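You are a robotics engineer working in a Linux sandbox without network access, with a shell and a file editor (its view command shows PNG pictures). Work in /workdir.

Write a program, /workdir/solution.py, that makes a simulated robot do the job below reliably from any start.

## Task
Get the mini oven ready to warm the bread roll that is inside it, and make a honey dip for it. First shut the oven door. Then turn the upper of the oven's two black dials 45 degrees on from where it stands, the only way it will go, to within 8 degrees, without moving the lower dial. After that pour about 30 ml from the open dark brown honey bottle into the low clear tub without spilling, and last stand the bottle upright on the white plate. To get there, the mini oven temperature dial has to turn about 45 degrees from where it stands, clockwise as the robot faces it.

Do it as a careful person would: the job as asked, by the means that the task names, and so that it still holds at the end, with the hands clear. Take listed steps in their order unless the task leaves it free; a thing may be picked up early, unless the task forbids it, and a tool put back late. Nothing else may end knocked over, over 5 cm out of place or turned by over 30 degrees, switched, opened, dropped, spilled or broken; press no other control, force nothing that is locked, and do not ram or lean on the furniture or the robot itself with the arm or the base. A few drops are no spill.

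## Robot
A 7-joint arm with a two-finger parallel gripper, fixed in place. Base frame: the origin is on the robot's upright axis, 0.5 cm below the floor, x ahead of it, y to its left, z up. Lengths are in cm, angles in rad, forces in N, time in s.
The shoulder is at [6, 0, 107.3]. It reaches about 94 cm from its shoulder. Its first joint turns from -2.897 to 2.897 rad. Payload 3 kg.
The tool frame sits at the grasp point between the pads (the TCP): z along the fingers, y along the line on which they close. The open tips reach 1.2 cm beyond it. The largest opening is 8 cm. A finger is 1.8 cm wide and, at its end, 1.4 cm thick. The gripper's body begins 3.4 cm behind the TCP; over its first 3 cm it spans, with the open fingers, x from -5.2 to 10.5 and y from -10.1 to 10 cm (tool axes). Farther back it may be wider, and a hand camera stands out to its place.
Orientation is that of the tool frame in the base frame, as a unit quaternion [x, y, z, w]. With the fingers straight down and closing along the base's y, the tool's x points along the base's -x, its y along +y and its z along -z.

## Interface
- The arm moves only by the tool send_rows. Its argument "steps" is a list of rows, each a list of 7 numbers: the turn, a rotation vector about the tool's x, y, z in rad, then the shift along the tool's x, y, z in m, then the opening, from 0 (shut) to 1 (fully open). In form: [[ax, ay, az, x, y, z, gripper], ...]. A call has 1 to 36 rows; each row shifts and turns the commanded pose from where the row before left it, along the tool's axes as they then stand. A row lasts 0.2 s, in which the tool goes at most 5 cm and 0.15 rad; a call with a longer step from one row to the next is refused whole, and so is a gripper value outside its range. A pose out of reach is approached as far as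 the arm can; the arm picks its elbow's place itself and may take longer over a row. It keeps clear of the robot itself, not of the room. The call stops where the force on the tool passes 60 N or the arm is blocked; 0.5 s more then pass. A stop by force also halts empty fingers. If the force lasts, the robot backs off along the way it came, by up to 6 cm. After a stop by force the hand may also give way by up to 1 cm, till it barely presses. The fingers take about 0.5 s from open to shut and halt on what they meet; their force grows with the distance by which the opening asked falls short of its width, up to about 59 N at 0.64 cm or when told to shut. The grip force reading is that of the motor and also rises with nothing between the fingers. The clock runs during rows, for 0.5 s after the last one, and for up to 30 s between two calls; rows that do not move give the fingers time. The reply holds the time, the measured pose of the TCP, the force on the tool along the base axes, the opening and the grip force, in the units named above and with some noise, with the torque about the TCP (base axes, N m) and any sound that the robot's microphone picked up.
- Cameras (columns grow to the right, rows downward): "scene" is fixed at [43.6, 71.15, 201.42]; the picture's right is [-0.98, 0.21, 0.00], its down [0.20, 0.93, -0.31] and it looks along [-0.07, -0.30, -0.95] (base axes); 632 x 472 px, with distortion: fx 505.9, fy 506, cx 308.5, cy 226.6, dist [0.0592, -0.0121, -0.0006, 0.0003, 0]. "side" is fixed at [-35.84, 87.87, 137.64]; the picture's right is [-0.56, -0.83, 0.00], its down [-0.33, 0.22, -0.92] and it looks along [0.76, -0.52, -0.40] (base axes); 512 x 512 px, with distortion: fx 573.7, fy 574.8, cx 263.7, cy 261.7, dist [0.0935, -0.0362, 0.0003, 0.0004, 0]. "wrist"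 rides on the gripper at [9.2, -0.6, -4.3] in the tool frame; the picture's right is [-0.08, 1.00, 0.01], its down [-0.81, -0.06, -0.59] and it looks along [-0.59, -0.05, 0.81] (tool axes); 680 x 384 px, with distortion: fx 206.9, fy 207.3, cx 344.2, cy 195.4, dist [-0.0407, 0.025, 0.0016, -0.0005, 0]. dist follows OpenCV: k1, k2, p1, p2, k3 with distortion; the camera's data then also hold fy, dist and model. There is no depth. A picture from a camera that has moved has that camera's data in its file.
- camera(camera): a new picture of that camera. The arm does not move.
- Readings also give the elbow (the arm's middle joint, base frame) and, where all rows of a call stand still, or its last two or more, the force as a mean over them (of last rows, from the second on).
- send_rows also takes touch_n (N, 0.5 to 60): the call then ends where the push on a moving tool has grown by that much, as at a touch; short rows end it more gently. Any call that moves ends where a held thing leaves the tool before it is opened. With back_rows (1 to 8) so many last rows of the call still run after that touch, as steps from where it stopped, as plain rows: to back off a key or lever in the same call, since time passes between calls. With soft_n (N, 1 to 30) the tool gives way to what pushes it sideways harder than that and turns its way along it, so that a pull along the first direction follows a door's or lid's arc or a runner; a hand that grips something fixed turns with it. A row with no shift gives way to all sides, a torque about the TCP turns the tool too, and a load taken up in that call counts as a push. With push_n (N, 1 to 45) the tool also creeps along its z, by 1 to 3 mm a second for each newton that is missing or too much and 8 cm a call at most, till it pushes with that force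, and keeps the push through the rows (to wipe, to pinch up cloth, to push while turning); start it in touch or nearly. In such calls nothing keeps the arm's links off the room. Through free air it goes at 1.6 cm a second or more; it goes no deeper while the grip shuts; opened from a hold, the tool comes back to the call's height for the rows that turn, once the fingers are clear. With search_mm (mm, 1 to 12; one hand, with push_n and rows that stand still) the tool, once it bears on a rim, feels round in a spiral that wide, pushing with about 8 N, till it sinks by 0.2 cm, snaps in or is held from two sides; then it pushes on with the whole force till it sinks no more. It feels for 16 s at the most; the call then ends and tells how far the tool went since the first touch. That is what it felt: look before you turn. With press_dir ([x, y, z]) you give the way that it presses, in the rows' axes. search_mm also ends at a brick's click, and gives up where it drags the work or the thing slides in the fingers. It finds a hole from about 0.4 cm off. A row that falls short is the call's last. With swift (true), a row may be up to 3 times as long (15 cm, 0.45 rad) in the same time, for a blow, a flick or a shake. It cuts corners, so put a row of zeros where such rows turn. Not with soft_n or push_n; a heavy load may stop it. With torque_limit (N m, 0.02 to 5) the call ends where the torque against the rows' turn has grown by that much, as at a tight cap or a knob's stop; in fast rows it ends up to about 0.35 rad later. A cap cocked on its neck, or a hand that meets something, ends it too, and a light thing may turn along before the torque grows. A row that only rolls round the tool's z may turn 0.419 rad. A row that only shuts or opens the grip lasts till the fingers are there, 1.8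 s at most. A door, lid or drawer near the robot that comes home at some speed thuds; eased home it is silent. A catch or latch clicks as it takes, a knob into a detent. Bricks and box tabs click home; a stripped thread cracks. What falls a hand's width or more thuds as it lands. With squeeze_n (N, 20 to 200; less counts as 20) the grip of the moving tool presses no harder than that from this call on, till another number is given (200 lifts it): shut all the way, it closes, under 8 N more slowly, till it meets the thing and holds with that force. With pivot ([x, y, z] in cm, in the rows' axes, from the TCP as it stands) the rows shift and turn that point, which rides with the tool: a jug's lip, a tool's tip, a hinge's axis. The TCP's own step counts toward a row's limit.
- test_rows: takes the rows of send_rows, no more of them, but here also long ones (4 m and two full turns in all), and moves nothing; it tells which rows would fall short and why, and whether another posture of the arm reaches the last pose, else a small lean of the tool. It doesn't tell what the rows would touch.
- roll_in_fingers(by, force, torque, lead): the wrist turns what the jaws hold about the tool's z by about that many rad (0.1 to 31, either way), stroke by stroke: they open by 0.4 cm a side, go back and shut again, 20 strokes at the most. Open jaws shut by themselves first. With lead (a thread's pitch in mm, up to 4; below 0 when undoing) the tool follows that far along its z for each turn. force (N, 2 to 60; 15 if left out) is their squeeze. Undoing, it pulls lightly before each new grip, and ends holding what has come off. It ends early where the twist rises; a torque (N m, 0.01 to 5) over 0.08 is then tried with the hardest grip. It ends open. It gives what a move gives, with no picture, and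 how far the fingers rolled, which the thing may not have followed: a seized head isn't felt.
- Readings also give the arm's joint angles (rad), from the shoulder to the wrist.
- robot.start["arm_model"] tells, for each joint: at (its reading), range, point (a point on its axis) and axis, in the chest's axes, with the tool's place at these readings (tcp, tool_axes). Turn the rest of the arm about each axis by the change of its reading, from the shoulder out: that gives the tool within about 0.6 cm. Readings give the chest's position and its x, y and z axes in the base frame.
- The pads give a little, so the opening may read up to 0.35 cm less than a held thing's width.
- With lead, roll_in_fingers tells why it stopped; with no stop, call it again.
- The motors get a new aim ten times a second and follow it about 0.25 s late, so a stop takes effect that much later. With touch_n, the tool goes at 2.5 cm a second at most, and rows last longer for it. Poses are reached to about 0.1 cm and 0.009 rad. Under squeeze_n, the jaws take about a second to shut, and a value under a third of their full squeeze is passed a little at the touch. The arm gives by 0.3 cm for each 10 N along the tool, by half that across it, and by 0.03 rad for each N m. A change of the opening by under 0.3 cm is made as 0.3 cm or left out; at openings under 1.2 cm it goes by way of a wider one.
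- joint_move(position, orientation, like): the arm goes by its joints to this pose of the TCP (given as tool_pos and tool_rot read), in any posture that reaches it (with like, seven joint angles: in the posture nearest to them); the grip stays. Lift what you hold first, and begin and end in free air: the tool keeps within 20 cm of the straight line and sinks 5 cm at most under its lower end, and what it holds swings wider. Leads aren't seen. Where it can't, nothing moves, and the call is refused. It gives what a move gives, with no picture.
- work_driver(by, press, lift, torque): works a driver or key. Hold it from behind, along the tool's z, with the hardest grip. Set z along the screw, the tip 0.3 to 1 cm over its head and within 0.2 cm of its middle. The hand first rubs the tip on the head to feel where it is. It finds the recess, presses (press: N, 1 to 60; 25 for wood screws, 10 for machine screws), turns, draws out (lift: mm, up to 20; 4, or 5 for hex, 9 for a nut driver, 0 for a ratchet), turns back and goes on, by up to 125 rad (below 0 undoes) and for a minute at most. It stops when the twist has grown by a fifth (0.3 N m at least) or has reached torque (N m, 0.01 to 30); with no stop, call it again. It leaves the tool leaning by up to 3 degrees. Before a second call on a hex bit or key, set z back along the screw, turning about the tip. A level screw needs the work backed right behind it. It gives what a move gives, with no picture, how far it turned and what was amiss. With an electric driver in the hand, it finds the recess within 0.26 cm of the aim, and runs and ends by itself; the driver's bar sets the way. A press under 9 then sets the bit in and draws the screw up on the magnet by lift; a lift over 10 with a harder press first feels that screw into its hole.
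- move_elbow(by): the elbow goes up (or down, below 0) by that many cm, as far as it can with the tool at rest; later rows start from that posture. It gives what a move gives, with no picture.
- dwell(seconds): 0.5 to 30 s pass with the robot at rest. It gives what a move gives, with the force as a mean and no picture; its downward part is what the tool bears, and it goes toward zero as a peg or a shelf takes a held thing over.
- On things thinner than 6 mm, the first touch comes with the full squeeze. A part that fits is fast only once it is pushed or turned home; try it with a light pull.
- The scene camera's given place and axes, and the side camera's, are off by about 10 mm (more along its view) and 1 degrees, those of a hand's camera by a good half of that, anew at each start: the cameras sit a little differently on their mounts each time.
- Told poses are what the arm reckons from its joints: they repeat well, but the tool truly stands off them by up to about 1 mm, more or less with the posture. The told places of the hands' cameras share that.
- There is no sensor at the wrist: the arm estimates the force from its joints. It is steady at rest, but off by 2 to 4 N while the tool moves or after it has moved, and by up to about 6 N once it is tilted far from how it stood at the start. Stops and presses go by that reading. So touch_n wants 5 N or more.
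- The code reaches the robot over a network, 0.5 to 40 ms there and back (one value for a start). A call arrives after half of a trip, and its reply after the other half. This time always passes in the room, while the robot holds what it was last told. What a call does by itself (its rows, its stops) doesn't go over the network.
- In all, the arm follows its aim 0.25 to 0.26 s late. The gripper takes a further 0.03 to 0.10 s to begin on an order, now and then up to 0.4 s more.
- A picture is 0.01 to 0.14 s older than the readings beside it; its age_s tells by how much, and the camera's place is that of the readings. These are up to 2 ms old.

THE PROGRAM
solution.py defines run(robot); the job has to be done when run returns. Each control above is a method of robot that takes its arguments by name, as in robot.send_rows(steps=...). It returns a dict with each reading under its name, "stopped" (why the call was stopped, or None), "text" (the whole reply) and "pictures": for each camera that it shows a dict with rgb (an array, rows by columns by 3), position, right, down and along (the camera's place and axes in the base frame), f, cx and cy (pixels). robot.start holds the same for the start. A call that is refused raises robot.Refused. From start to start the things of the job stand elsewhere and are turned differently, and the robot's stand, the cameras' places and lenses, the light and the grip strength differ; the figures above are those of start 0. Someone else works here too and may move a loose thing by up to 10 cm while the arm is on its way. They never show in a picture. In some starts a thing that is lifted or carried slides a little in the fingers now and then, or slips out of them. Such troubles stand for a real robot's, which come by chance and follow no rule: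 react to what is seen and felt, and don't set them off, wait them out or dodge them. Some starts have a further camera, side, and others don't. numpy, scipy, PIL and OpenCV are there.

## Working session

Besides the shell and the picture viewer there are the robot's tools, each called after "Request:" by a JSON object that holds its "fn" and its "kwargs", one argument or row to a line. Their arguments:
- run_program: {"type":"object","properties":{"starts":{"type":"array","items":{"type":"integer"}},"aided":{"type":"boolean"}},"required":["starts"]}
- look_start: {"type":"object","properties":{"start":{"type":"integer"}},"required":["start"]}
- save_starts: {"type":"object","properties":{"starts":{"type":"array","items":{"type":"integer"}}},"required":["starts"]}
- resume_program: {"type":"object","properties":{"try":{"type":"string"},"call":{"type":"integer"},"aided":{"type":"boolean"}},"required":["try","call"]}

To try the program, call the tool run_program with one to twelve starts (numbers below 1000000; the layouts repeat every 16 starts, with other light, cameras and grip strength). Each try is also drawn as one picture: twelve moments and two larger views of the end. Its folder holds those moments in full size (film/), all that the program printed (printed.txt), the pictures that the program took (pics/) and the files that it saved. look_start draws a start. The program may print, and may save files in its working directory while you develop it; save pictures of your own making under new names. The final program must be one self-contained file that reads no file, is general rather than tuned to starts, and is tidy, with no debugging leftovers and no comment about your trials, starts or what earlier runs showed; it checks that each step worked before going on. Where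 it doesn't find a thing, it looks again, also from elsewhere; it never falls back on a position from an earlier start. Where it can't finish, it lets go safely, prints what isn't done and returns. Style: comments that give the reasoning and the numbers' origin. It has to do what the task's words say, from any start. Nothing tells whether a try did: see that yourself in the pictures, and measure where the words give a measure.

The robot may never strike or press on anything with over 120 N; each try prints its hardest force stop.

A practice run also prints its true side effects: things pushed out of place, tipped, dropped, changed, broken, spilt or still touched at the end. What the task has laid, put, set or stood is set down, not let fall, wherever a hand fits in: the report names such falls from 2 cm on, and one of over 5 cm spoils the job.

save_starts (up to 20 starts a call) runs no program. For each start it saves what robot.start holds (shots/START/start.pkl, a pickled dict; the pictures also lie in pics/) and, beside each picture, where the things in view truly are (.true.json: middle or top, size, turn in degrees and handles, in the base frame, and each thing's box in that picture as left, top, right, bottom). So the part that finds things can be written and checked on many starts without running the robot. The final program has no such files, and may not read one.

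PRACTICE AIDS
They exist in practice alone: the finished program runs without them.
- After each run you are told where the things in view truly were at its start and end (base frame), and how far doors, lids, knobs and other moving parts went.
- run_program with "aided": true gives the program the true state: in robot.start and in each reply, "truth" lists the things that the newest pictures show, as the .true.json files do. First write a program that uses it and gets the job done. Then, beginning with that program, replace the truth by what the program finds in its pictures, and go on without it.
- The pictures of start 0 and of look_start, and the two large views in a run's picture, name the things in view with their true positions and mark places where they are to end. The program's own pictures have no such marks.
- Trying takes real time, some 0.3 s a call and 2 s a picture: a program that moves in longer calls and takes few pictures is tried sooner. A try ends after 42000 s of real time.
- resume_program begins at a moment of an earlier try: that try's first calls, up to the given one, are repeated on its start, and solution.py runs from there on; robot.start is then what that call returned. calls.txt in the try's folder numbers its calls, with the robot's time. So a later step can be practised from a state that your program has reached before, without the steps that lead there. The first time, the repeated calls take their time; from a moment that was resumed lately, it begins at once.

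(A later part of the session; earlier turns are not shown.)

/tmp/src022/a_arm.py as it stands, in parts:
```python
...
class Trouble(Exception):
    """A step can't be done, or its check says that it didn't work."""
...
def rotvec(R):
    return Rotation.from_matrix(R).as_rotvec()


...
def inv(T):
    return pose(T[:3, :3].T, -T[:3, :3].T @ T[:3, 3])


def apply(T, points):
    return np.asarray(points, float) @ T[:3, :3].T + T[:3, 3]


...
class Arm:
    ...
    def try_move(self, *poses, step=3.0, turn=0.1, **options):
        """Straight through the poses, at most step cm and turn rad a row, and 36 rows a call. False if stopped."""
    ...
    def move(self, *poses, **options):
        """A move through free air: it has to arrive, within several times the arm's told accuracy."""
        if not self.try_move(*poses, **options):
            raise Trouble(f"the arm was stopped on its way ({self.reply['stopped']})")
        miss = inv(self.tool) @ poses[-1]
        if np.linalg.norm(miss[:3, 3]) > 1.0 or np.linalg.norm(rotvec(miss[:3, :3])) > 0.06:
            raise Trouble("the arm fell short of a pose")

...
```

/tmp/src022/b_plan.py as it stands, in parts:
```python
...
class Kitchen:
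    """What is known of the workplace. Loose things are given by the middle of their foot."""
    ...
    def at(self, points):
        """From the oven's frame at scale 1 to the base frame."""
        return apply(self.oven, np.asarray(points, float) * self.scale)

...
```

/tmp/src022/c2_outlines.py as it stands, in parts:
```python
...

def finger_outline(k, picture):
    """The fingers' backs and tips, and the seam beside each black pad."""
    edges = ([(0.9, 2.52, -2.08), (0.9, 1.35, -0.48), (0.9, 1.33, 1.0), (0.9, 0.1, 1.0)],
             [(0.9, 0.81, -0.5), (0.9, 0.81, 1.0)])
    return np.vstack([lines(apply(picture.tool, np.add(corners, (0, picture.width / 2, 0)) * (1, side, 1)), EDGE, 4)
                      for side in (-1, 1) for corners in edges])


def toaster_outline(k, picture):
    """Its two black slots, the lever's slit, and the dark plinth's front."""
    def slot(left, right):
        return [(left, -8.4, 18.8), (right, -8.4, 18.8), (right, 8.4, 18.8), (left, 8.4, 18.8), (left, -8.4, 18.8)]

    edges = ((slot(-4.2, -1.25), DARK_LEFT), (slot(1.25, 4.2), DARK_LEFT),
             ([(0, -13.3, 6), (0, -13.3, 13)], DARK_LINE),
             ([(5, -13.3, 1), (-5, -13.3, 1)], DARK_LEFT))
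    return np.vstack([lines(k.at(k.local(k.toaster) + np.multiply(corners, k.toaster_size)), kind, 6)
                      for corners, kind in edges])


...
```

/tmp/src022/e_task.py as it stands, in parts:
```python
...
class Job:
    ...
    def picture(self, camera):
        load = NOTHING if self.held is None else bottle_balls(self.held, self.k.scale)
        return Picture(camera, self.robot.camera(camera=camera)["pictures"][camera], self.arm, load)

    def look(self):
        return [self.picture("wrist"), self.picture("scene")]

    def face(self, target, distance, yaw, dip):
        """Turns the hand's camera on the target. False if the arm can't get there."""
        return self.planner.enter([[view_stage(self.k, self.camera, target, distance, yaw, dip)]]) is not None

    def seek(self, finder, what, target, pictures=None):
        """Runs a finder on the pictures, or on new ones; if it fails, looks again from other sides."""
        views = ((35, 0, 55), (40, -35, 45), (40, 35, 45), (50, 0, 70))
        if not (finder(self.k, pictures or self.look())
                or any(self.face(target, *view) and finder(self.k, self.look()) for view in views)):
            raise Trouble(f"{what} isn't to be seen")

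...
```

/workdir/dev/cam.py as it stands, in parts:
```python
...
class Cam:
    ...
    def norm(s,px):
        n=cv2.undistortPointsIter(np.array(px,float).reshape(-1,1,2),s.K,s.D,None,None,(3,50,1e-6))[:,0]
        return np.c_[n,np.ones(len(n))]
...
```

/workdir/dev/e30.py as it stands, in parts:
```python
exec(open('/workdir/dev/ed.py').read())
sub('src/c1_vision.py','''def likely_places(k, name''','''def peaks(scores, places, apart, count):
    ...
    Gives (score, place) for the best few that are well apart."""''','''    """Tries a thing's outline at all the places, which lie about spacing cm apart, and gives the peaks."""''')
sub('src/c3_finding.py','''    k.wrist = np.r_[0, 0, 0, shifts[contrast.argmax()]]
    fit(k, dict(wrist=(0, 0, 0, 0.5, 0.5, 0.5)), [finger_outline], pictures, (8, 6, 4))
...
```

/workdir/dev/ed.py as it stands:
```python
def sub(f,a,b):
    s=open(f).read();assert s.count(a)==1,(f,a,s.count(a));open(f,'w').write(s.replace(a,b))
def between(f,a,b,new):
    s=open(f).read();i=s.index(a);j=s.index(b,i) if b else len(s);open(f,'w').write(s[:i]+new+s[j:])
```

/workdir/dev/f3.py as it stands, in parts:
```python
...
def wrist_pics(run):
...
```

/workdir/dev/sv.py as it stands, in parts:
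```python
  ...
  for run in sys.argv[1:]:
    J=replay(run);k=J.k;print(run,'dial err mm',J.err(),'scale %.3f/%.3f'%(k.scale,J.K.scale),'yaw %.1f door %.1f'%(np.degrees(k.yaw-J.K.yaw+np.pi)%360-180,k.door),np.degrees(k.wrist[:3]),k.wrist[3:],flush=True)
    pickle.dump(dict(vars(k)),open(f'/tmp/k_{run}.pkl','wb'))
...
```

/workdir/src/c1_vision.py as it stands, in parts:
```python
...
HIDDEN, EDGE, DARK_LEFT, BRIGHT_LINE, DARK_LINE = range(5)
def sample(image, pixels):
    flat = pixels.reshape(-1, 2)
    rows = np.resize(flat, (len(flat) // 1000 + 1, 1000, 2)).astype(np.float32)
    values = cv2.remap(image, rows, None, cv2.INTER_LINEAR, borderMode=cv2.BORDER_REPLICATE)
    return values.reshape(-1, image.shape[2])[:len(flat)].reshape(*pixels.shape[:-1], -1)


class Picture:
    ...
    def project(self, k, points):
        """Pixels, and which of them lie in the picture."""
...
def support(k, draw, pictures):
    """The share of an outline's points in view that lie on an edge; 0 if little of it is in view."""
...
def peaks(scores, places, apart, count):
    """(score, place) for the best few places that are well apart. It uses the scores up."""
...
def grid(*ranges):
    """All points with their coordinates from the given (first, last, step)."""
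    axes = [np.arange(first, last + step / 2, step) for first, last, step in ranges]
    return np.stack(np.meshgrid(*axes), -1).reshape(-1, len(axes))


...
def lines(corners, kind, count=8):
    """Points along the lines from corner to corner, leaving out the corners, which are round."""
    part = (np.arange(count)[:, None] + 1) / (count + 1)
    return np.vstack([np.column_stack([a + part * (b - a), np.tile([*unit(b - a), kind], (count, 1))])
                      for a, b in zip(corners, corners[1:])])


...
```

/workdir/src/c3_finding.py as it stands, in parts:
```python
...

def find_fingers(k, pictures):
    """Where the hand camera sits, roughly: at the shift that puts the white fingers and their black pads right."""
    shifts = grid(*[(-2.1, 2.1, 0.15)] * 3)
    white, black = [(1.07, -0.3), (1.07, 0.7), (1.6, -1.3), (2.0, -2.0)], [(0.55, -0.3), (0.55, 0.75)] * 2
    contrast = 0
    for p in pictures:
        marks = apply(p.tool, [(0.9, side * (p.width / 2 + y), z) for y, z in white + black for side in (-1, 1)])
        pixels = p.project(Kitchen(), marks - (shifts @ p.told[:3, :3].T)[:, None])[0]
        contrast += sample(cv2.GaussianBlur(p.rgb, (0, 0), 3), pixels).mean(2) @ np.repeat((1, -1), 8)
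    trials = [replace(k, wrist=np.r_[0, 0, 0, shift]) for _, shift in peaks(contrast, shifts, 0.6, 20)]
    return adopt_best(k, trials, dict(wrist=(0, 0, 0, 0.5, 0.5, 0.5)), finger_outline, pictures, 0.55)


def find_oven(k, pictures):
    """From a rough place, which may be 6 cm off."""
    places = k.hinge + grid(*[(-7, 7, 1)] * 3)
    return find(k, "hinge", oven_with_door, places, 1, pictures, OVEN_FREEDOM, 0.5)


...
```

View /workdir/viz/a.png

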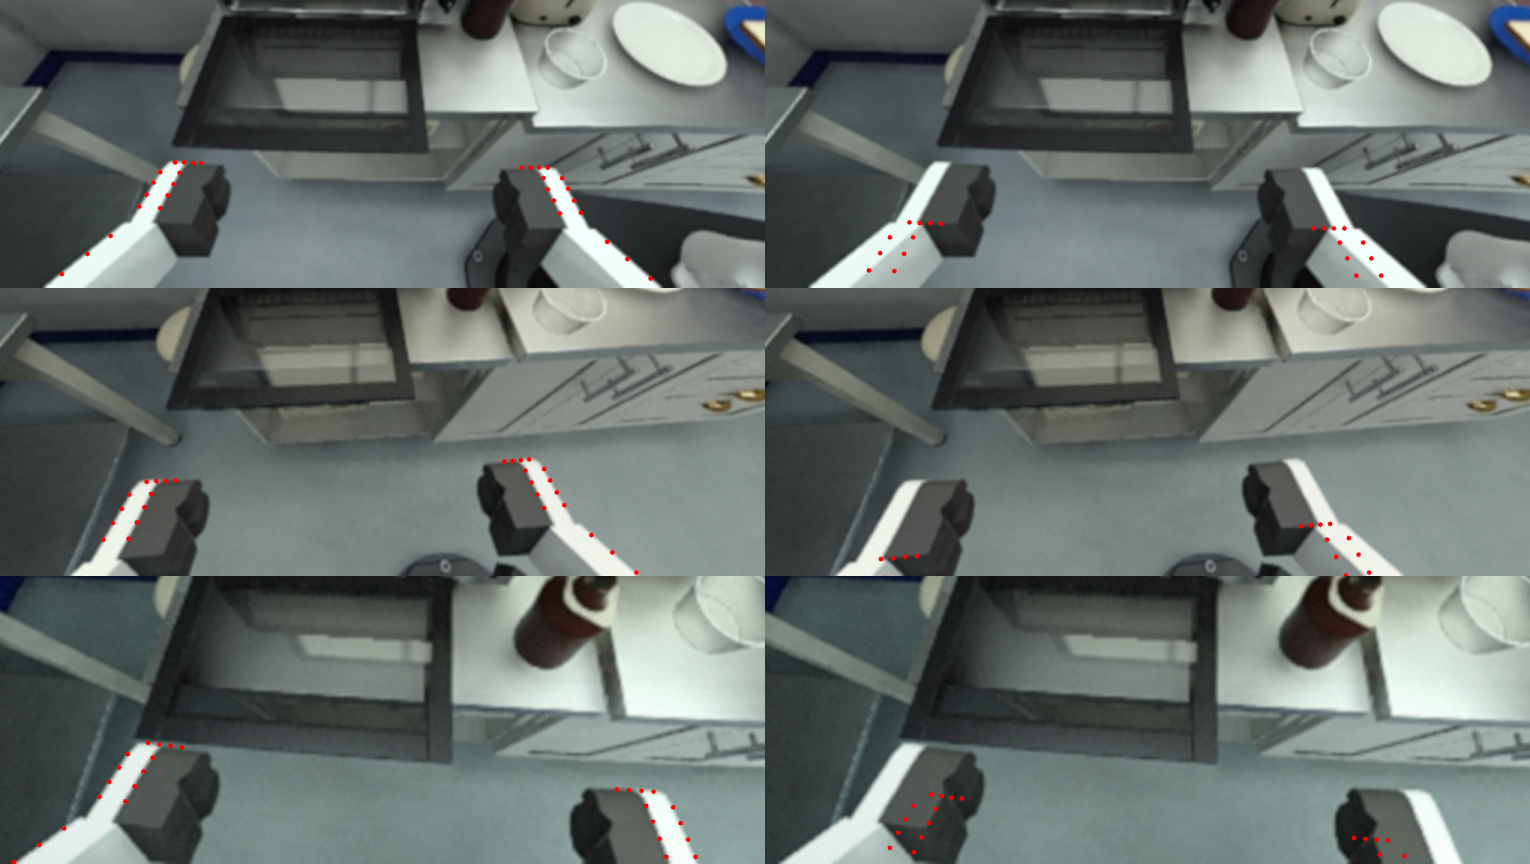

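```bash
cd /workdir && cat > dev/e31.py <<'E'
exec(open('/workdir/dev/ed.py').read())
between('src/c2_outlines.py','def finger_outline','def toaster_outline','''def finger_outline(k, picture):
    """The fingers' backs and tips, and the seam beside each black pad."""
    edges = (([(0.9, 2.52, -2.08), (0.9, 1.35, -0.48), (0.9, 1.33, 1.0), (0.9, 0.1, 1.0)], EDGE),
             ([(0.9, 0.81, -0.5), (0.9, 0.81, 1.0)], DARK_LEFT))
    opened = (0, picture.width / 2, 0)
    return np.vstack([lines(apply(picture.tool, np.add(corners[::side], opened) * (1, side, 1)), kind, 4)
                      for side in (-1, 1) for corners, kind in edges])


''')
between('src/c3_finding.py','def find_fingers','def find_oven','''def finger_contrast(k, pictures, shifts=np.zeros((1, 3))):
    """For each finger and each further shift of the hand's camera: by how much
    the finger's white back is brighter than its black pad, all along the tip."""
    contrast = 0
    for p in pictures:
        marks = apply(p.tool, [(0.9, side * (p.width / 2 + y), z)
                               for y in (1.07, 0.55) for z in (-0.2, 0.3, 0.75) for side in (-1, 1)])
        pixels, inside = p.project(k, marks[:, None] - shifts @ p.told[:3, :3].T)
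        white, black = np.ma.array(sample(p.rgb, pixels).mean(2), mask=~inside).reshape(2, 3, 2, -1)
        contrast += (white.min(0) - black.max(0)).filled(0) * inside.mean(0)
    return contrast


def find_fingers(k, pictures):
    """Where the hand's camera sits, roughly: at the shift from its told place that puts the fingers right."""
    shifts = grid(*[(-2.4, 2.4, 0.15)] * 3)
    trials = [replace(k, wrist=np.r_[0, 0, 0, shift])
              for _, shift in peaks(finger_contrast(Kitchen(), pictures, shifts).sum(0), shifts, 0.5, 12)]
    return adopt_best(k, trials, dict(wrist=(0, 0, 0, 0.5, 0.5, 0.5)), finger_outline, pictures, 0.5,
                      lambda trial, views: finger_contrast(trial, views).min() > 0)


''')
E
python3 dev/e31.py
cat > dev/f5.py <<'E'
exec(open('/workdir/dev/f3.py').read().split("if __name__")[0])
_ab=adopt_best;OUT=[]
def adopt_best(k,trials,free,draw,P,least,lr=None):
    r=_ab(k,trials,free,draw,P,least,lr);S=[support(t,draw,P)*lr(t,P) for t in trials];b=int(np.argmax(S))
    far=[s for s,t in zip(S,trials) if np.linalg.norm(t.wrist-trials[b].wrist)>.35]
    first=min(i for i,t in enumerate(trials) if np.linalg.norm(t.wrist-trials[b].wrist)<=.35)
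    OUT.append((S[b],max(far,default=0),first,trials[b].wrist[3:]));return r
seen=set()
for run in sorted(os.listdir('runs'))[::-1]:
    if run<'016' or run[:3] in('019','023','025') or run[9:] in seen: continue
    P=wrist_pics(run)
    if not P: continue
    seen.add(run[9:]);OUT.clear()
    find_fingers(Kitchen(),P[1:5])
    for p in P[:4]: find_fingers(Kitchen(),[p])
    print(run,'%.2f/%.2f r%d'%OUT[0][:3],OUT[0][3],' '.join('%.2f/%.2f r%d e%.1f'%(*o[:3],np.linalg.norm(o[3]-OUT[0][3])) for o in OUT[1:3]),'max e %.1f'%max(np.linalg.norm(o[3]-OUT[0][3]) for o in OUT[2:]),flush=True)
E
time python3 dev/f5.py
```

```text
026_start312 0.96/0.69 r0 [-0.31 -0.06  1.04] 0.65/0.30 r0 e0.0 0.96/0.66 r0 e0.0 max e 0.0
022_start319 0.98/0.74 r0 [0.39 0.1  0.09] 0.87/0.00 r0 e0.0 1.00/0.74 r0 e0.0 max e 0.0
022_start318 0.95/0.80 r0 [0.02 0.53 0.54] 0.74/0.57 r0 e0.1 1.00/0.88 r0 e0.0 max e 0.0
022_start317 0.95/0.67 r0 [ 0.64 -0.29 -0.72] 0.87/0.49 r0 e0.0 0.93/0.76 r0 e0.0 max e 0.0
022_start311 0.98/0.76 r0 [-0.38 -0.03  0.28] 0.97/0.40 r0 e0.0 1.00/0.81 r0 e0.0 max e 0.0
022_start310 0.98/0.75 r0 [-0.53  0.46  0.53] 0.79/0.62 r0 e0.1 1.00/0.75 r0 e0.0 max e 0.0
022_start309 0.86/0.64 r0 [-0.74  0.34 -0.15] 0.79/0.58 r0 e0.0 0.86/0.67 r0 e0.0 max e 0.0
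022_start308 0.89/0.79 r0 [ 0.11  0.16 -0.59] 0.88/0.00 r0 e0.0 0.94/0.73 r0 e0.0 max e 0.0
022_start307 0.98/0.81 r0 [-0.28 -0.59 -0.18] 0.85/0.00 r0 e0.0 1.00/0.78 r0 e0.0 max e 0.0
022_start306 0.97/0.75 r0 [-0.25  0.32  0.39] 0.83/0.00 r0 e0.0 1.00/0.75 r0 e0.0 max e 0.0
022_start305 1.00/0.82 r0 [-0.5   0.4  -0.22] 0.83/0.53 r0 e0.0 1.00/0.81 r0 e0.0 max e 0.0
022_start304 0.99/0.74 r0 [-0.25  0.08 -0.38] 0.85/0.00 r0 e0.0 1.00/0.81 r0 e0.0 max e 0.0
021_start99 0.98/0.81 r0 [0.53 0.   0.24] 0.97/0.67 r0 e0.0 1.00/0.83 r0 e0.0 max e 0.0
021_start237 0.86/0.61 r0 [ 0.06  0.09 -0.33] 0.85/0.51 r0 e0.0 0.90/0.82 r0 e0.0 max e 0.1
021_start235 0.98/0.78 r0 [ 0.21 -0.1   0.93] 0.87/0.39 r0 e0.1 1.00/0.82 r0 e0.0 max e 0.0
021_start231 0.95/0.78 r0 [0.67 0.49 0.7 ] 0.90/0.58 r0 e0.1 0.88/0.71 r0 e0.0 max e 0.0
021_start230 0.98/0.82 r0 [ 0.05 -0.21  1.2 ] 0.89/0.71 r0 e0.0 1.00/0.82 r0 e0.0 max e 0.0
021_start227 0.97/0.75 r0 [0.37 0.23 1.7 ] 0.93/0.61 r0 e0.0 1.00/0.75 r0 e0.0 max e 0.0
021_start226 0.94/0.84 r0 [ 0.29  0.35 -0.66] 0.91/0.00 r0 e0.0 0.97/0.81 r0 e0.0 max e 1.1
021_start225 0.98/0.86 r0 [-0.01  0.04 -0.16] 0.99/0.00 r0 e0.0 1.00/0.84 r0 e0.0 max e 0.0
021_start224 1.00/0.80 r0 [0.34 0.06 0.31] 0.98/0.53 r0 e0.0 1.00/0.82 r0 e0.0 max e 0.0
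021_start220 0.98/0.75 r0 [0.44 0.34 0.49] 0.96/0.50 r0 e0.0 1.00/0.75 r0 e0.0 max e 0.0
020_start223 0.99/0.73 r0 [-0.26 -0.36  0.72] 0.89/0.43 r0 e0.1 1.00/0.85 r0 e0.0 max e 0.0
020_start222 0.99/0.76 r0 [-0.07  0.33  1.26] 0.77/0.23 r0 e0.0 1.00/0.76 r0 e0.0 max e 0.0
020_start218 0.90/0.71 r0 [0.48 0.55 0.97] 0.67/0.44 r0 e0.0 0.91/0.74 r0 e0.0 max e 0.0
020_start217 0.99/0.83 r0 [ 0.26  0.91 -0.82] 0.82/0.55 r0 e0.0 1.00/0.79 r0 e0.0 max e 0.0
020_start216 0.90/0.78 r0 [ 0.31 -0.63 -0.37] 0.87/0.00 r0 e0.0 0.93/0.78 r0 e0.0 max e 0.0
020_start213 0.90/0.75 r0 [ 0.34  0.34 -0.31] 0.92/0.00 r0 e0.0 0.93/0.76 r0 e0.0 max e 0.1
020_start212 0.80/0.59 r0 [0.37 0.03 1.13] 0.63/0.00 r0 e0.0 0.81/0.63 r0 e0.0 max e 0.1
020_start1 0.98/0.73 r0 [-0.15  0.83  0.4 ] 0.95/0.00 r0 e0.1 0.99/0.73 r0 e0.0 max e 0.1
020_start0 0.98/0.75 r0 [0.48 0.48 1.16] 0.87/0.56 r0 e0.0 1.00/0.75 r0 e0.0 max e 0.0
017_start8 0.98/0.76 r0 [0.08 0.07 0.93] 0.91/0.29 r0 e0.0 1.00/0.73 r0 e0.0 max e 0.0
017_start3 0.97/0.76 r0 [0.35 0.84 0.61] 0.90/0.70 r0 e0.0 1.00/0.75 r0 e0.0 max e 0.0
017_start14 0.83/0.71 r0 [-0.24  0.09  0.71] 0.77/0.64 r0 e0.1 0.88/0.78 r0 e0.0 max e 0.0
017_start125 0.78/0.61 r0 [-0.12  0.54  0.85] 0.71/0.64 r0 e0.1 0.78/0.40 r0 e0.3 max e 0.3
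017_start124 0.95/0.77 r0 [ 0.27  0.13 -0.23] 0.84/0.00 r0 e0.0 0.97/0.74 r0 e0.0 max e 0.0
017_start123 0.76/0.56 r0 [-0.28 -0.03  0.94] 0.74/0.00 r0 e0.0 0.78/0.73 r0 e0.1 max e 0.1
017_start122 0.99/0.76 r0 [ 0.22 -0.14 -0.86] 0.99/0.51 r0 e0.0 1.00/0.78 r0 e0.0 max e 0.0
017_start121 0.98/0.83 r0 [-0.31  0.95  0.44] 0.88/0.80 r0 e0.0 1.00/0.79 r0 e0.0 max e 0.0
017_start119 0.97/0.78 r0 [0.34 0.02 0.81] 0.86/0.39 r0 e0.1 1.00/0.81 r0 e0.0 max e 0.0
017_start112 0.98/0.80 r0 [-0.38  0.54 -0.33] 0.95/0.00 r0 e0.1 1.00/0.78 r0 e0.0 max e 0.0
017_start103 0.97/0.83 r0 [-0.19  0.3   0.26] 0.97/0.32 r0 e0.0 0.88/0.88 r2 e1.0 max e 1.0
016_start98 0.82/0.61 r0 [-0.09  0.67 -0.27] 0.88/0.51 r0 e0.0 0.88/0.59 r0 e0.0 max e 0.2
016_start97 0.95/0.74 r0 [0.36 0.54 0.32] 0.88/0.56 r0 e0.0 0.97/0.76 r0 e0.0 max e 0.0
016_start111 0.96/0.82 r0 [ 0.24 -0.15 -0.08] 0.93/0.45 r0 e0.0 0.97/0.81 r0 e0.0 max e 0.0
016_start110 0.78/0.59 r0 [-0.72 -0.31 -0.2 ] 0.67/0.43 r0 e0.2 0.75/0.60 r0 e0.0 max e 0.0
016_start108 0.99/0.77 r0 [ 0.36  0.29 -0.65] 0.93/0.46 r0 e0.0 1.00/0.78 r0 e0.0 max e 0.0
016_start107 0.84/0.64 r0 [ 1.04 -0.11 -0.62] 0.88/0.73 r0 e0.1 0.84/0.78 r0 e0.0 max e 0.0
016_start104 0.81/0.61 r0 [ 0.    0.41 -0.51] 0.84/0.58 r0 e0.1 0.88/0.65 r0 e0.0 max e 0.0
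016_start102 0.89/0.70 r0 [ 0.02  0.73 -0.1 ] 0.70/0.40 r0 e0.1 0.88/0.70 r0 e0.0 max e 0.0
016_start101 0.94/0.79 r0 [0.31 0.2  0.47] 0.92/0.67 r3 e0.0 0.94/0.81 r0 e0.0 max e 0.0
016_start100 0.93/0.79 r0 [0.36 0.2  0.56] 0.91/0.49 r0 e0.0 0.94/0.85 r0 e0.0 max e 0.0
real	1m37.842s
user	1m36.737s
sys	0m1.964s
```

```bash
cd /workdir && cat > dev/e32.py <<'E'
exec(open('/workdir/dev/ed.py').read())
between('src/c3_finding.py','def finger_contrast','def find_oven','''def find_fingers(k, pictures):
    """Where the hand's camera sits, roughly. It tries the shifts from the told place at which
    each finger's white back is brightest against its black pad, all along the tip."""
    shifts, contrast = grid(*[(-2.4, 2.4, 0.15)] * 3), 0
    pictures = [p for p in pictures if p.camera == "wrist"]
    for p, side in itertools.product(pictures, (-1, 1)):
        marks = apply(p.tool, [(0.9, side * (p.width / 2 + y), z) for y in (1.07, 0.55) for z in (-0.2, 0.3, 0.75)])
        pixels, inside = p.project(Kitchen(), marks[:, None] - shifts @ p.told[:3, :3].T)
        white, black = np.split(np.ma.array(sample(p.rgb, pixels).mean(2), mask=~inside), 2)
        contrast += (white.min(0) - black.max(0)).filled(0) * inside.mean(0)
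    trials = [replace(k, wrist=np.r_[0, 0, 0, shift])
              for _, shift in peaks(contrast - 0.8 * contrast.max(), shifts, 0.5, 6)]
    return adopt_best(k, trials, dict(wrist=(0, 0, 0, 0.5, 0.5, 0.5)), finger_outline, pictures, 0.5)


''')
E
python3 dev/e32.py; sed -i 's/support(t,draw,P)\*lr(t,P)/support(t,draw,P)/' dev/f5.py; time python3 dev/f5.py | awk '{print}' | cut -c1-120
```

```text
026_start312 0.96/0.65 r0 [-0.31 -0.06  1.04] 0.65/0.43 r0 e0.0 0.96/0.66 r0 e0.0 max e 0.0
022_start319 0.98/0.00 r0 [0.39 0.1  0.09] 0.87/0.00 r0 e0.0 1.00/0.00 r0 e0.0 max e 0.0
022_start318 0.95/0.00 r0 [0.02 0.53 0.54] 0.74/0.00 r0 e0.1 1.00/0.00 r0 e0.0 max e 0.0
022_start317 0.94/0.00 r0 [ 0.64 -0.29 -0.72] 0.87/0.49 r0 e0.0 0.93/0.00 r0 e0.0 max e 0.0
022_start311 0.98/0.00 r0 [-0.38 -0.03  0.28] 0.97/0.00 r0 e0.0 1.00/0.00 r0 e0.0 max e 0.0
022_start310 0.98/0.00 r0 [-0.53  0.46  0.53] 0.69/0.62 r0 e0.1 1.00/0.00 r0 e0.0 max e 0.0
022_start309 0.86/0.00 r0 [-0.74  0.34 -0.14] 0.79/0.00 r0 e0.0 0.86/0.00 r0 e0.0 max e 0.0
022_start308 0.89/0.00 r0 [ 0.11  0.16 -0.59] 0.88/0.39 r0 e0.1 0.94/0.00 r0 e0.0 max e 0.0
022_start307 0.98/0.00 r0 [-0.28 -0.59 -0.19] 0.85/0.00 r0 e0.0 1.00/0.00 r0 e0.0 max e 0.0
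022_start306 0.97/0.00 r0 [-0.25  0.32  0.39] 0.83/0.00 r0 e0.0 1.00/0.00 r0 e0.0 max e 0.0
022_start305 1.00/0.00 r0 [-0.5   0.4  -0.22] 0.83/0.00 r0 e0.0 1.00/0.00 r0 e0.0 max e 0.0
022_start304 0.99/0.00 r0 [-0.25  0.08 -0.38] 0.85/0.50 r0 e0.0 1.00/0.00 r0 e0.0 max e 0.0
021_start99 0.98/0.00 r0 [0.53 0.   0.24] 0.97/0.00 r0 e0.0 1.00/0.00 r0 e0.0 max e 0.0
021_start237 0.86/0.00 r0 [ 0.06  0.09 -0.33] 0.78/0.00 r0 e0.1 0.90/0.00 r0 e0.0 max e 0.1
021_start235 0.98/0.00 r0 [ 0.21 -0.1   0.93] 0.87/0.00 r0 e0.1 1.00/0.00 r0 e0.0 max e 0.0
021_start231 0.95/0.00 r0 [0.67 0.49 0.7 ] 0.89/0.00 r0 e0.1 0.88/0.00 r0 e0.0 max e 0.0
021_start230 0.98/0.00 r0 [ 0.05 -0.21  1.2 ] 0.89/0.00 r0 e0.0 1.00/0.00 r0 e0.0 max e 0.0
021_start227 0.97/0.00 r0 [0.37 0.23 1.7 ] 0.93/0.00 r0 e0.0 1.00/0.00 r0 e0.0 max e 0.0
021_start226 0.94/0.00 r0 [ 0.29  0.35 -0.66] 0.91/0.00 r0 e0.0 0.97/0.00 r0 e0.0 max e 0.0
021_start225 0.98/0.00 r0 [-0.01  0.04 -0.16] 0.99/0.00 r0 e0.0 1.00/0.00 r0 e0.0 max e 0.0
021_start224 1.00/0.00 r0 [0.34 0.06 0.31] 0.94/0.00 r0 e0.0 1.00/0.00 r0 e0.0 max e 0.0
021_start220 0.97/0.00 r0 [0.45 0.34 0.49] 0.96/0.00 r0 e0.1 1.00/0.00 r0 e0.0 max e 0.0
020_start223 0.99/0.00 r0 [-0.26 -0.36  0.72] 0.89/0.00 r0 e0.1 1.00/0.00 r0 e0.0 max e 0.0
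020_start222 0.99/0.00 r0 [-0.07  0.33  1.26] 0.77/0.00 r0 e0.0 1.00/0.00 r0 e0.0 max e 0.0
020_start218 0.90/0.00 r0 [0.47 0.54 0.97] 0.67/0.00 r0 e0.0 0.91/0.00 r0 e0.0 max e 0.0
020_start217 0.99/0.00 r0 [ 0.26  0.91 -0.82] 0.82/0.00 r0 e0.0 1.00/0.00 r0 e0.0 max e 0.0
020_start216 0.90/0.00 r0 [ 0.31 -0.63 -0.37] 0.87/0.00 r0 e0.0 0.93/0.00 r0 e0.0 max e 0.0
020_start213 0.90/0.00 r0 [ 0.34  0.34 -0.31] 0.92/0.00 r0 e0.0 0.93/0.00 r0 e0.0 max e 0.1
020_start212 0.80/0.00 r0 [0.37 0.03 1.13] 0.60/0.00 r0 e0.0 0.81/0.00 r0 e0.0 max e 0.1
020_start1 0.98/0.00 r0 [-0.15  0.83  0.4 ] 0.95/0.00 r0 e0.1 0.99/0.00 r0 e0.0 max e 0.1
020_start0 0.98/0.00 r0 [0.48 0.48 1.16] 0.86/0.00 r0 e0.0 1.00/0.00 r0 e0.0 max e 0.0
017_start8 0.98/0.00 r0 [0.08 0.07 0.93] 0.91/0.00 r0 e0.0 1.00/0.00 r0 e0.0 max e 0.0
017_start3 0.97/0.00 r0 [0.35 0.84 0.61] 0.90/0.00 r0 e0.0 1.00/0.00 r0 e0.0 max e 0.0
017_start14 0.83/0.00 r0 [-0.24  0.09  0.71] 0.77/0.00 r0 e0.1 0.88/0.00 r0 e0.0 max e 0.0
017_start125 0.78/0.00 r0 [-0.12  0.54  0.85] 0.71/0.00 r0 e0.1 0.78/0.00 r0 e0.3 max e 0.3
017_start124 0.95/0.00 r0 [ 0.27  0.13 -0.23] 0.84/0.00 r0 e0.0 0.97/0.00 r0 e0.0 max e 0.0
017_start123 0.76/0.00 r0 [-0.28 -0.03  0.94] 0.74/0.00 r0 e0.0 0.78/0.00 r0 e0.1 max e 0.1
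017_start122 0.99/0.00 r0 [ 0.22 -0.14 -0.86] 0.99/0.00 r0 e0.0 1.00/0.00 r0 e0.0 max e 0.0
017_start121 0.98/0.00 r0 [-0.31  0.95  0.44] 0.88/0.00 r0 e0.0 1.00/0.00 r0 e0.0 max e 0.0
017_start119 0.97/0.00 r0 [0.34 0.02 0.81] 0.86/0.39 r0 e0.1 1.00/0.00 r0 e0.0 max e 0.0
017_start112 0.98/0.00 r0 [-0.38  0.54 -0.33] 0.95/0.00 r0 e0.1 1.00/0.00 r0 e0.0 max e 0.0
017_start103 0.97/0.00 r0 [-0.19  0.3   0.26] 0.97/0.00 r0 e0.0 0.88/0.00 r0 e0.0 max e 0.0
016_start98 0.82/0.00 r0 [-0.09  0.67 -0.27] 0.88/0.00 r0 e0.0 0.88/0.00 r0 e0.0 max e 0.2
016_start97 0.95/0.00 r0 [0.36 0.54 0.32] 0.88/0.00 r0 e0.1 0.97/0.00 r0 e0.0 max e 0.0
016_start111 0.96/0.00 r0 [ 0.24 -0.15 -0.07] 0.93/0.00 r0 e0.0 0.94/0.32 r0 e0.0 max e 0.0
016_start110 0.78/0.00 r0 [-0.71 -0.31 -0.21] 0.67/0.00 r0 e0.2 0.75/0.00 r0 e0.0 max e 0.0
016_start108 0.99/0.00 r0 [ 0.36  0.29 -0.65] 0.93/0.00 r0 e0.0 1.00/0.00 r0 e0.0 max e 0.0
016_start107 0.84/0.00 r0 [ 1.04 -0.11 -0.62] 0.88/0.00 r0 e0.1 0.84/0.00 r0 e0.0 max e 0.0
016_start104 0.81/0.00 r0 [ 0.    0.41 -0.51] 0.83/0.00 r0 e0.1 0.88/0.00 r0 e0.0 max e 0.0
016_start102 0.89/0.00 r0 [ 0.02  0.73 -0.09] 0.70/0.00 r0 e0.1 0.88/0.00 r0 e0.0 max e 0.0
016_start101 0.94/0.00 r0 [0.31 0.2  0.47] 0.92/0.67 r3 e0.0 0.94/0.00 r0 e0.0 max e 0.0
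016_start100 0.93/0.00 r0 [0.36 0.2  0.56] 0.91/0.00 r0 e0.0 0.94/0.00 r0 e0.0 max e 0.0
real	0m37.196s
user	0m36.876s
sys	0m0.858s
```

```bash
cd /workdir && cat > dev/e33.py <<'E'
exec(open('/workdir/dev/ed.py').read())
between('src/e_task.py','''        pictures, rough = self.look(), k.hinge''','''        free, outlines = dict(OVEN''','''        pictures, rough = self.look(), k.hinge
        self.seek(find_oven, "the oven", k.at([8, -5, 8]), pictures[:1])
        for target, view in (([0, -5, 8], (38, -20, 42)), ([45, -3, 0], (42, 20, 52)), ([45, -3, 0], (42, -25, 50))):
            self.face(k.at(target), *view)
            pictures.append(self.picture("wrist"))
        self.seek(find_fingers, "the gripper", k.at([8, -5, 8]), pictures)
        self.seek(find_oven, "the oven", k.at([8, -5, 8]), [p for p in pictures if p.camera == "wrist"])
        k.scene = np.r_[0, 0, 0, (k.hinge - rough) @ pictures[1].told[:3, :3]]
''')
between('src/a_arm.py','''    def move(self''','''    def swing''','''    def move(self, *poses, **options):
        """A move through free air: it has to arrive, within several times the arm's told accuracy.
        A hand that has given way to something starts off its aim, which a second go makes good."""
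        for way in (poses, poses[-1:]):
            if not self.try_move(*way, **options):
                raise Trouble(f"the arm was stopped on its way ({self.reply['stopped']})")
            miss = inv(self.tool) @ poses[-1]
            if np.linalg.norm(miss[:3, 3]) < 1.0 and np.linalg.norm(rotvec(miss[:3, :3])) < 0.06:
                return
        raise Trouble("the arm fell short of a pose")

''')
E
python3 dev/e33.py
R=$(ls runs | grep -E '^(016|017|020|021|022|026)_' | tr '\n' ' '); set -- $R; n=$#; h=$((n/2)); 
export OMP_NUM_THREADS=1 OPENBLAS_NUM_THREADS=1
(python3 dev/sv.py ${@:1:$h} > /tmp/sv1.txt 2>&1 &  python3 dev/sv.py ${@:$((h+1))} > /tmp/sv2.txt 2>&1; wait); cat /tmp/sv1.txt /tmp/sv2.txt | cut -c1-85
```

```text
016_start100 dial err mm [-2.  1. -0.] scale 1.006/1.000 yaw 0.1 door 87.4 [-0.32  0.
Traceback (most recent call last):
  File "/workdir/dev/sv.py", line 27, in <module>
    J=replay(run);k=J.k;print(run,'dial err mm',J.err(),'scale %.3f/%.3f'%(k.scale,J.
  File "/workdir/dev/sv.py", line 24, in replay
    J=Replay(run);J.arm.jaws=lambda *a:0;J.survey();return J
                                         ~~~~~~~~^^
  File "/workdir/src/e_task.py", line 76, in survey
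    self.seek(find_oven, "the oven", k.at([8, -5, 8]), [p for p in pictures if p.came
    ~~~~~~~~~^^^^^^^^^^^^^^^^^^^^^^^^^^^^^^^^^^^^^^^^^^^^^^^^^^^^^^^^^^^^^^^^^^^^^^^^
  File "/workdir/src/e_task.py", line 44, in seek
    raise Trouble(f"{what} isn't to be seen")
Trouble: the oven isn't to be seen
020_start216 dial err mm [ 0. -0. -1.] scale 0.983/0.975 yaw -0.3 door 87.9 [-0.03  0
020_start217 dial err mm [-0.  0. -1.] scale 1.003/1.000 yaw 0.0 door 87.7 [-0.44  0.
020_start218 dial err mm [-1. -1.  0.] scale 0.990/0.985 yaw -0.1 door 87.4 [-0.36  0
020_start220 dial err mm [-1. -0. -0.] scale 1.003/1.000 yaw 0.1 door 87.6 [-0.45 -0.
020_start222 dial err mm [-0.  0. -1.] scale 0.984/0.980 yaw 0.3 door 87.7 [-0.24 -0.
020_start223 dial err mm [-1.  1. -2.] scale 0.987/0.985 yaw 0.1 door 87.5 [-0.86  0.
021_start220 dial err mm [-1. -0. -0.] scale 1.004/1.000 yaw 0.2 door 87.6 [-0.45 -0.
021_start224 dial err mm [-0.  0. -1.] scale 1.030/1.025 yaw -0.1 door 87.9 [ 0.24  0
021_start225 dial err mm [-1. -1. -1.] scale 1.012/1.000 yaw 0.1 door 87.1 [-0.22  0.
021_start226 dial err mm [-1.  0. -0.] scale 1.006/1.000 yaw 0.1 door 87.7 [ 0.08 -0.
021_start227 dial err mm [-0.  1. -0.] scale 1.001/1.000 yaw -0.1 door 87.2 [-0.09  0
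021_start230 dial err mm [-1. -0.  0.] scale 0.975/0.975 yaw -0.2 door 88.4 [ 0.12 -0
021_start231 dial err mm [-1.  0. -1.] scale 1.032/1.030 yaw -0.3 door 87.1 [ 0.09 -0
021_start235 dial err mm [-1. -1. -0.] scale 0.975/0.970 yaw -0.1 door 87.9 [-0.15  0
021_start237 dial err mm [-2. -0. -1.] scale 1.023/1.020 yaw 0.1 door 88.1 [-0.55  0.
021_start99 dial err mm [-2.  0. -1.] scale 1.006/1.000 yaw 0.2 door 87.7 [-0.27 -0.0
022_start304 dial err mm [-1.  1. -2.] scale 1.035/1.025 yaw 0.1 door 87.5 [-0.33 -0.
022_start305 dial err mm [ 1. -1. -0.] scale 1.003/1.000 yaw -0.5 door 87.8 [ 0.29 -0
022_start306 dial err mm [-0.  0. -1.] scale 1.008/1.000 yaw -0.0 door 88.5 [-0.11 -0
022_start307 dial err mm [-2. -1. -1.] scale 1.001/1.000 yaw 0.0 door 87.1 [ 0.01  0.
022_start308 dial err mm [-1. -0.  0.] scale 1.006/1.000 yaw 0.1 door 87.5 [-0.04  0.
022_start309 dial err mm [-0. -1.  0.] scale 0.979/0.975 yaw -0.2 door 88.4 [-0.01 -0
022_start310 dial err mm [-1. -0. -2.] scale 0.979/0.975 yaw -0.2 door 88.5 [-0.19  0
022_start311 dial err mm [ 1.  1. -1.] scale 1.031/1.030 yaw -0.2 door 87.2 [-0.57  0
022_start312 dial err mm [-2. -1. -0.] scale 0.981/0.975 yaw -0.3 door 87.8 [-0.52 -0
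022_start317 dial err mm [-1. -0. -0.] scale 1.023/1.020 yaw 0.1 door 88.0 [ 0.06 -0.
022_start318 dial err mm [-0. -0. -1.] scale 0.984/0.980 yaw 0.1 door 88.0 [ 0.37 -0.
022_start319 dial err mm [-1.  0. -1.] scale 0.987/0.985 yaw -0.2 door 87.4 [ 0.27  0
Traceback (most recent call last):
  File "/workdir/dev/sv.py", line 27, in <module>
    J=replay(run);k=J.k;print(run,'dial err mm',J.err(),'scale %.3f/%.3f'%(k.scale,J.
  File "/workdir/dev/sv.py", line 24, in replay
    J=Replay(run);J.arm.jaws=lambda *a:0;J.survey();return J
                                         ~~~~~~~~^^
  File "/workdir/src/e_task.py", line 76, in survey
    self.seek(find_oven, "the oven", k.at([8, -5, 8]), [p for p in pictures if p.came
    ~~~~~~~~~^^^^^^^^^^^^^^^^^^^^^^^^^^^^^^^^^^^^^^^^^^^^^^^^^^^^^^^^^^^^^^^^^^^^^^^^
  File "/workdir/src/e_task.py", line 43, in seek
    or any(self.face(target, *view) and finder(self.k, self.look()) for view in views
       ~~~^^^^^^^^^^^^^^^^^^^^^^^^^^^^^^^^^^^^^^^^^^^^^^^^^^^^^^^^^^^^^^^^^^^^^^^^^^^
  File "/workdir/src/e_task.py", line 43, in <genexpr>
    or any(self.face(target, *view) and finder(self.k, self.look()) for view in views
                                                       ~~~~~~~~~^^
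  File "/workdir/src/e_task.py", line 33, in look
    return [self.picture("wrist"), self.picture("scene")]
                                   ~~~~~~~~~~~~^^^^^^^^^
  File "/workdir/dev/sv.py", line 16, in picture
    while c not in s.files[s.n]: s.n+=1
                   ~~~~~~~^^^^^
IndexError: list index out of range
```

```bash
cd /workdir && cat > dev/e34.py <<'E'
exec(open('/workdir/dev/ed.py').read())
sub('src/e_task.py','''k.at([8, -5, 8]), [p for p in pictures if p.camera == "wrist"])''','''k.at([8, -5, 8]), pictures[:1])''')
sub('dev/sv.py',"""'yaw %.1f door %.1f'%(np.degrees(k.yaw-J.K.yaw+np.pi)%360-180,k.door),np.degrees(k.wrist[:3]),k.wrist[3:]""","""'yaw %.1f'%(np.degrees(k.yaw-J.K.yaw+np.pi)%360-180),len(J.P),'sup %.2f %.2f %.2f'%tuple(support(k,o,[p for p in J.P if p.camera==c]) for o,c in ((oven_with_door,'wrist'),(finger_outline,'wrist'),(oven_with_door,'scene')))""")
E
python3 dev/e34.py
cat > dev/svall.sh <<'E'
cd /workdir; set -- $(ls runs | grep -E "^(${1:-016|017|020|021|022|026})_"); n=$#; h=$((n/2))
export OMP_NUM_THREADS=1 OPENBLAS_NUM_THREADS=1
(python3 dev/sv.py ${@:1:$h} > /tmp/sv1.txt 2>&1 &  python3 dev/sv.py ${@:$((h+1))} > /tmp/sv2.txt 2>&1; wait); cat /tmp/sv1.txt /tmp/sv2.txt | sed 's/_start/ /; s/dial err mm//; s/scale//'
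E
bash dev/svall.sh
```

```text
016 100  [-2.  0. -0.]  1.005/1.000 yaw 0.1 7 sup 0.79 0.98 0.77
016 101  [-2.  1.  1.]  0.984/0.975 yaw -0.3 7 sup 0.71 0.97 0.91
016 102  [-2.  0. -1.]  0.978/0.975 yaw -0.1 7 sup 0.75 0.96 0.78
016 103  [ 1.  0. -2.]  1.033/1.030 yaw -0.3 7 sup 0.76 0.98 0.88
016 104  [-1. -2.  0.]  0.984/0.975 yaw -0.2 7 sup 0.63 0.97 0.86
016 107  [-0. -1.  1.]  0.973/0.970 yaw -0.3 7 sup 0.75 0.97 0.69
016 108  [-0. -0.  1.]  1.001/1.000 yaw -0.0 7 sup 0.70 0.95 0.89
016 110  [ 1.  1. -1.]  0.985/0.980 yaw 0.3 7 sup 0.71 0.99 0.76
016 111  [-1.  1. -1.]  0.988/0.985 yaw -0.0 7 sup 0.75 0.95 0.79
016 97  [ 0. -1.  0.]  1.005/1.000 yaw -0.1 7 sup 0.64 0.94 0.92
016 98  [-1.  0. -1.]  1.004/1.000 yaw -0.2 7 sup 0.70 0.94 0.83
016 99  [-1. -1.  1.]  0.998/1.000 yaw 0.0 7 sup 0.72 0.96 0.86
017 103  [ 1.  0. -2.]  1.032/1.030 yaw -0.3 7 sup 0.79 0.99 0.88
017 112  [ 0.  1. -0.]  1.029/1.025 yaw -0.1 7 sup 0.66 0.98 0.94
017 119  [-0. -2.  0.]  1.027/1.030 yaw 0.0 7 sup 0.74 0.99 0.89
017 121  [-1. -1. -0.]  1.002/1.000 yaw -0.1 7 sup 0.74 0.98 0.91
017 122  [-1. -1. -1.]  0.992/0.985 yaw 0.1 7 sup 0.68 0.99 0.90
017 123  [-0. -1.  0.]  0.976/0.970 yaw -0.1 7 sup 0.70 0.98 0.83
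017 124  [-2. -1. -0.]  1.003/1.000 yaw -0.0 7 sup 0.68 0.97 0.76
017 125  [-2.  1. -0.]  1.025/1.020 yaw 0.2 7 sup 0.67 0.93 0.89
017 14  [ 0. -0. -2.]  0.983/0.980 yaw 0.1 7 sup 0.73 0.92 0.85
017 3  [ 1.  1. -0.]  1.006/1.000 yaw 0.1 7 sup 0.64 0.96 0.81
017 8  [ 2. -1. -0.]  0.982/0.975 yaw -0.5 7 sup 0.67 0.97 0.85
017 99  [-2. -1.  1.]  1.003/1.000 yaw 0.0 7 sup 0.69 0.98 0.85
020 0  [-0.  0. -2.]  1.030/1.025 yaw 0.1 7 sup 0.67 0.99 0.85
020 1  [-0. -1. -0.]  1.003/1.000 yaw -0.4 7 sup 0.68 0.95 0.86
020 212  [-2. -1. -1.]  1.006/1.000 yaw 0.1 7 sup 0.67 0.95 0.66
020 213  [-0. -1.  0.]  0.981/0.975 yaw -0.2 7 sup 0.73 0.95 0.89
020 216  [ 0. -0. -1.]  0.983/0.975 yaw -0.3 7 sup 0.67 0.95 0.86
020 217  [-0.  0. -1.]  1.003/1.000 yaw 0.0 7 sup 0.72 0.99 0.94
020 218  [-1. -2. -0.]  0.989/0.985 yaw -0.0 7 sup 0.66 0.96 0.81
020 220  [-1. -0. -0.]  1.003/1.000 yaw 0.2 7 sup 0.77 0.96 0.87
020 222  [-0.  0. -1.]  0.984/0.980 yaw 0.3 7 sup 0.71 0.99 0.90
020 223  [-1.  1. -2.]  0.986/0.985 yaw 0.1 7 sup 0.79 0.99 0.74
021 220  [-1. -0. -0.]  1.004/1.000 yaw 0.2 7 sup 0.76 0.96 0.87
021 224  [-0. -0. -1.]  1.030/1.025 yaw -0.1 7 sup 0.72 1.00 0.83
021 225  [-1. -1. -1.]  1.012/1.000 yaw 0.1 7 sup 0.62 0.98 0.80
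021 226  [-1.  0. -0.]  1.006/1.000 yaw 0.1 7 sup 0.80 0.95 0.81
021 227  [-0.  1. -0.]  1.001/1.000 yaw -0.1 7 sup 0.72 0.99 0.82
021 230  [-1. -0.  0.]  0.974/0.975 yaw -0.2 7 sup 0.73 0.96 0.86
021 231  [-1.  0. -1.]  1.033/1.030 yaw -0.3 7 sup 0.77 0.98 0.89
021 235  [ 0. -1. -1.]  0.980/0.970 yaw -0.0 7 sup 0.68 0.99 0.82
021 237  [-2. -0. -1.]  1.022/1.020 yaw 0.1 7 sup 0.65 0.96 0.90
021 99  [-3.  0. -1.]  1.007/1.000 yaw 0.2 7 sup 0.72 0.96 0.85
022 304  [-1.  1. -2.]  1.034/1.025 yaw 0.1 7 sup 0.71 0.99 0.77
022 305  [ 1. -1. -0.]  1.003/1.000 yaw -0.5 7 sup 0.68 0.99 0.77
022 306  [-0.  0. -1.]  1.008/1.000 yaw -0.0 7 sup 0.74 0.96 0.83
022 307  [-1. -1. -1.]  1.003/1.000 yaw 0.0 7 sup 0.66 0.99 0.81
022 308  [-1. -0.  0.]  1.006/1.000 yaw 0.0 7 sup 0.75 0.97 0.81
022 309  [ 0. -1. -0.]  0.980/0.975 yaw -0.2 7 sup 0.69 0.97 0.75
022 310  [-1. -0. -1.]  0.977/0.975 yaw -0.1 7 sup 0.72 0.95 0.80
022 311  [ 1.  1. -1.]  1.032/1.030 yaw -0.2 7 sup 0.80 0.99 0.84
022 312  [-1. -1. -1.]  0.981/0.975 yaw -0.3 7 sup 0.67 0.89 0.80
022 317  [-1.  0. -0.]  1.024/1.020 yaw 0.1 7 sup 0.62 0.98 0.81
022 318  [-0. -0. -1.]  0.984/0.980 yaw 0.1 7 sup 0.70 0.97 0.74
022 319  [-2.  0. -1.]  0.987/0.985 yaw -0.1 7 sup 0.75 0.97 0.81
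026 312  [-1. -1. -0.]  0.981/0.975 yaw -0.3 7 sup 0.67 0.87 0.82
```

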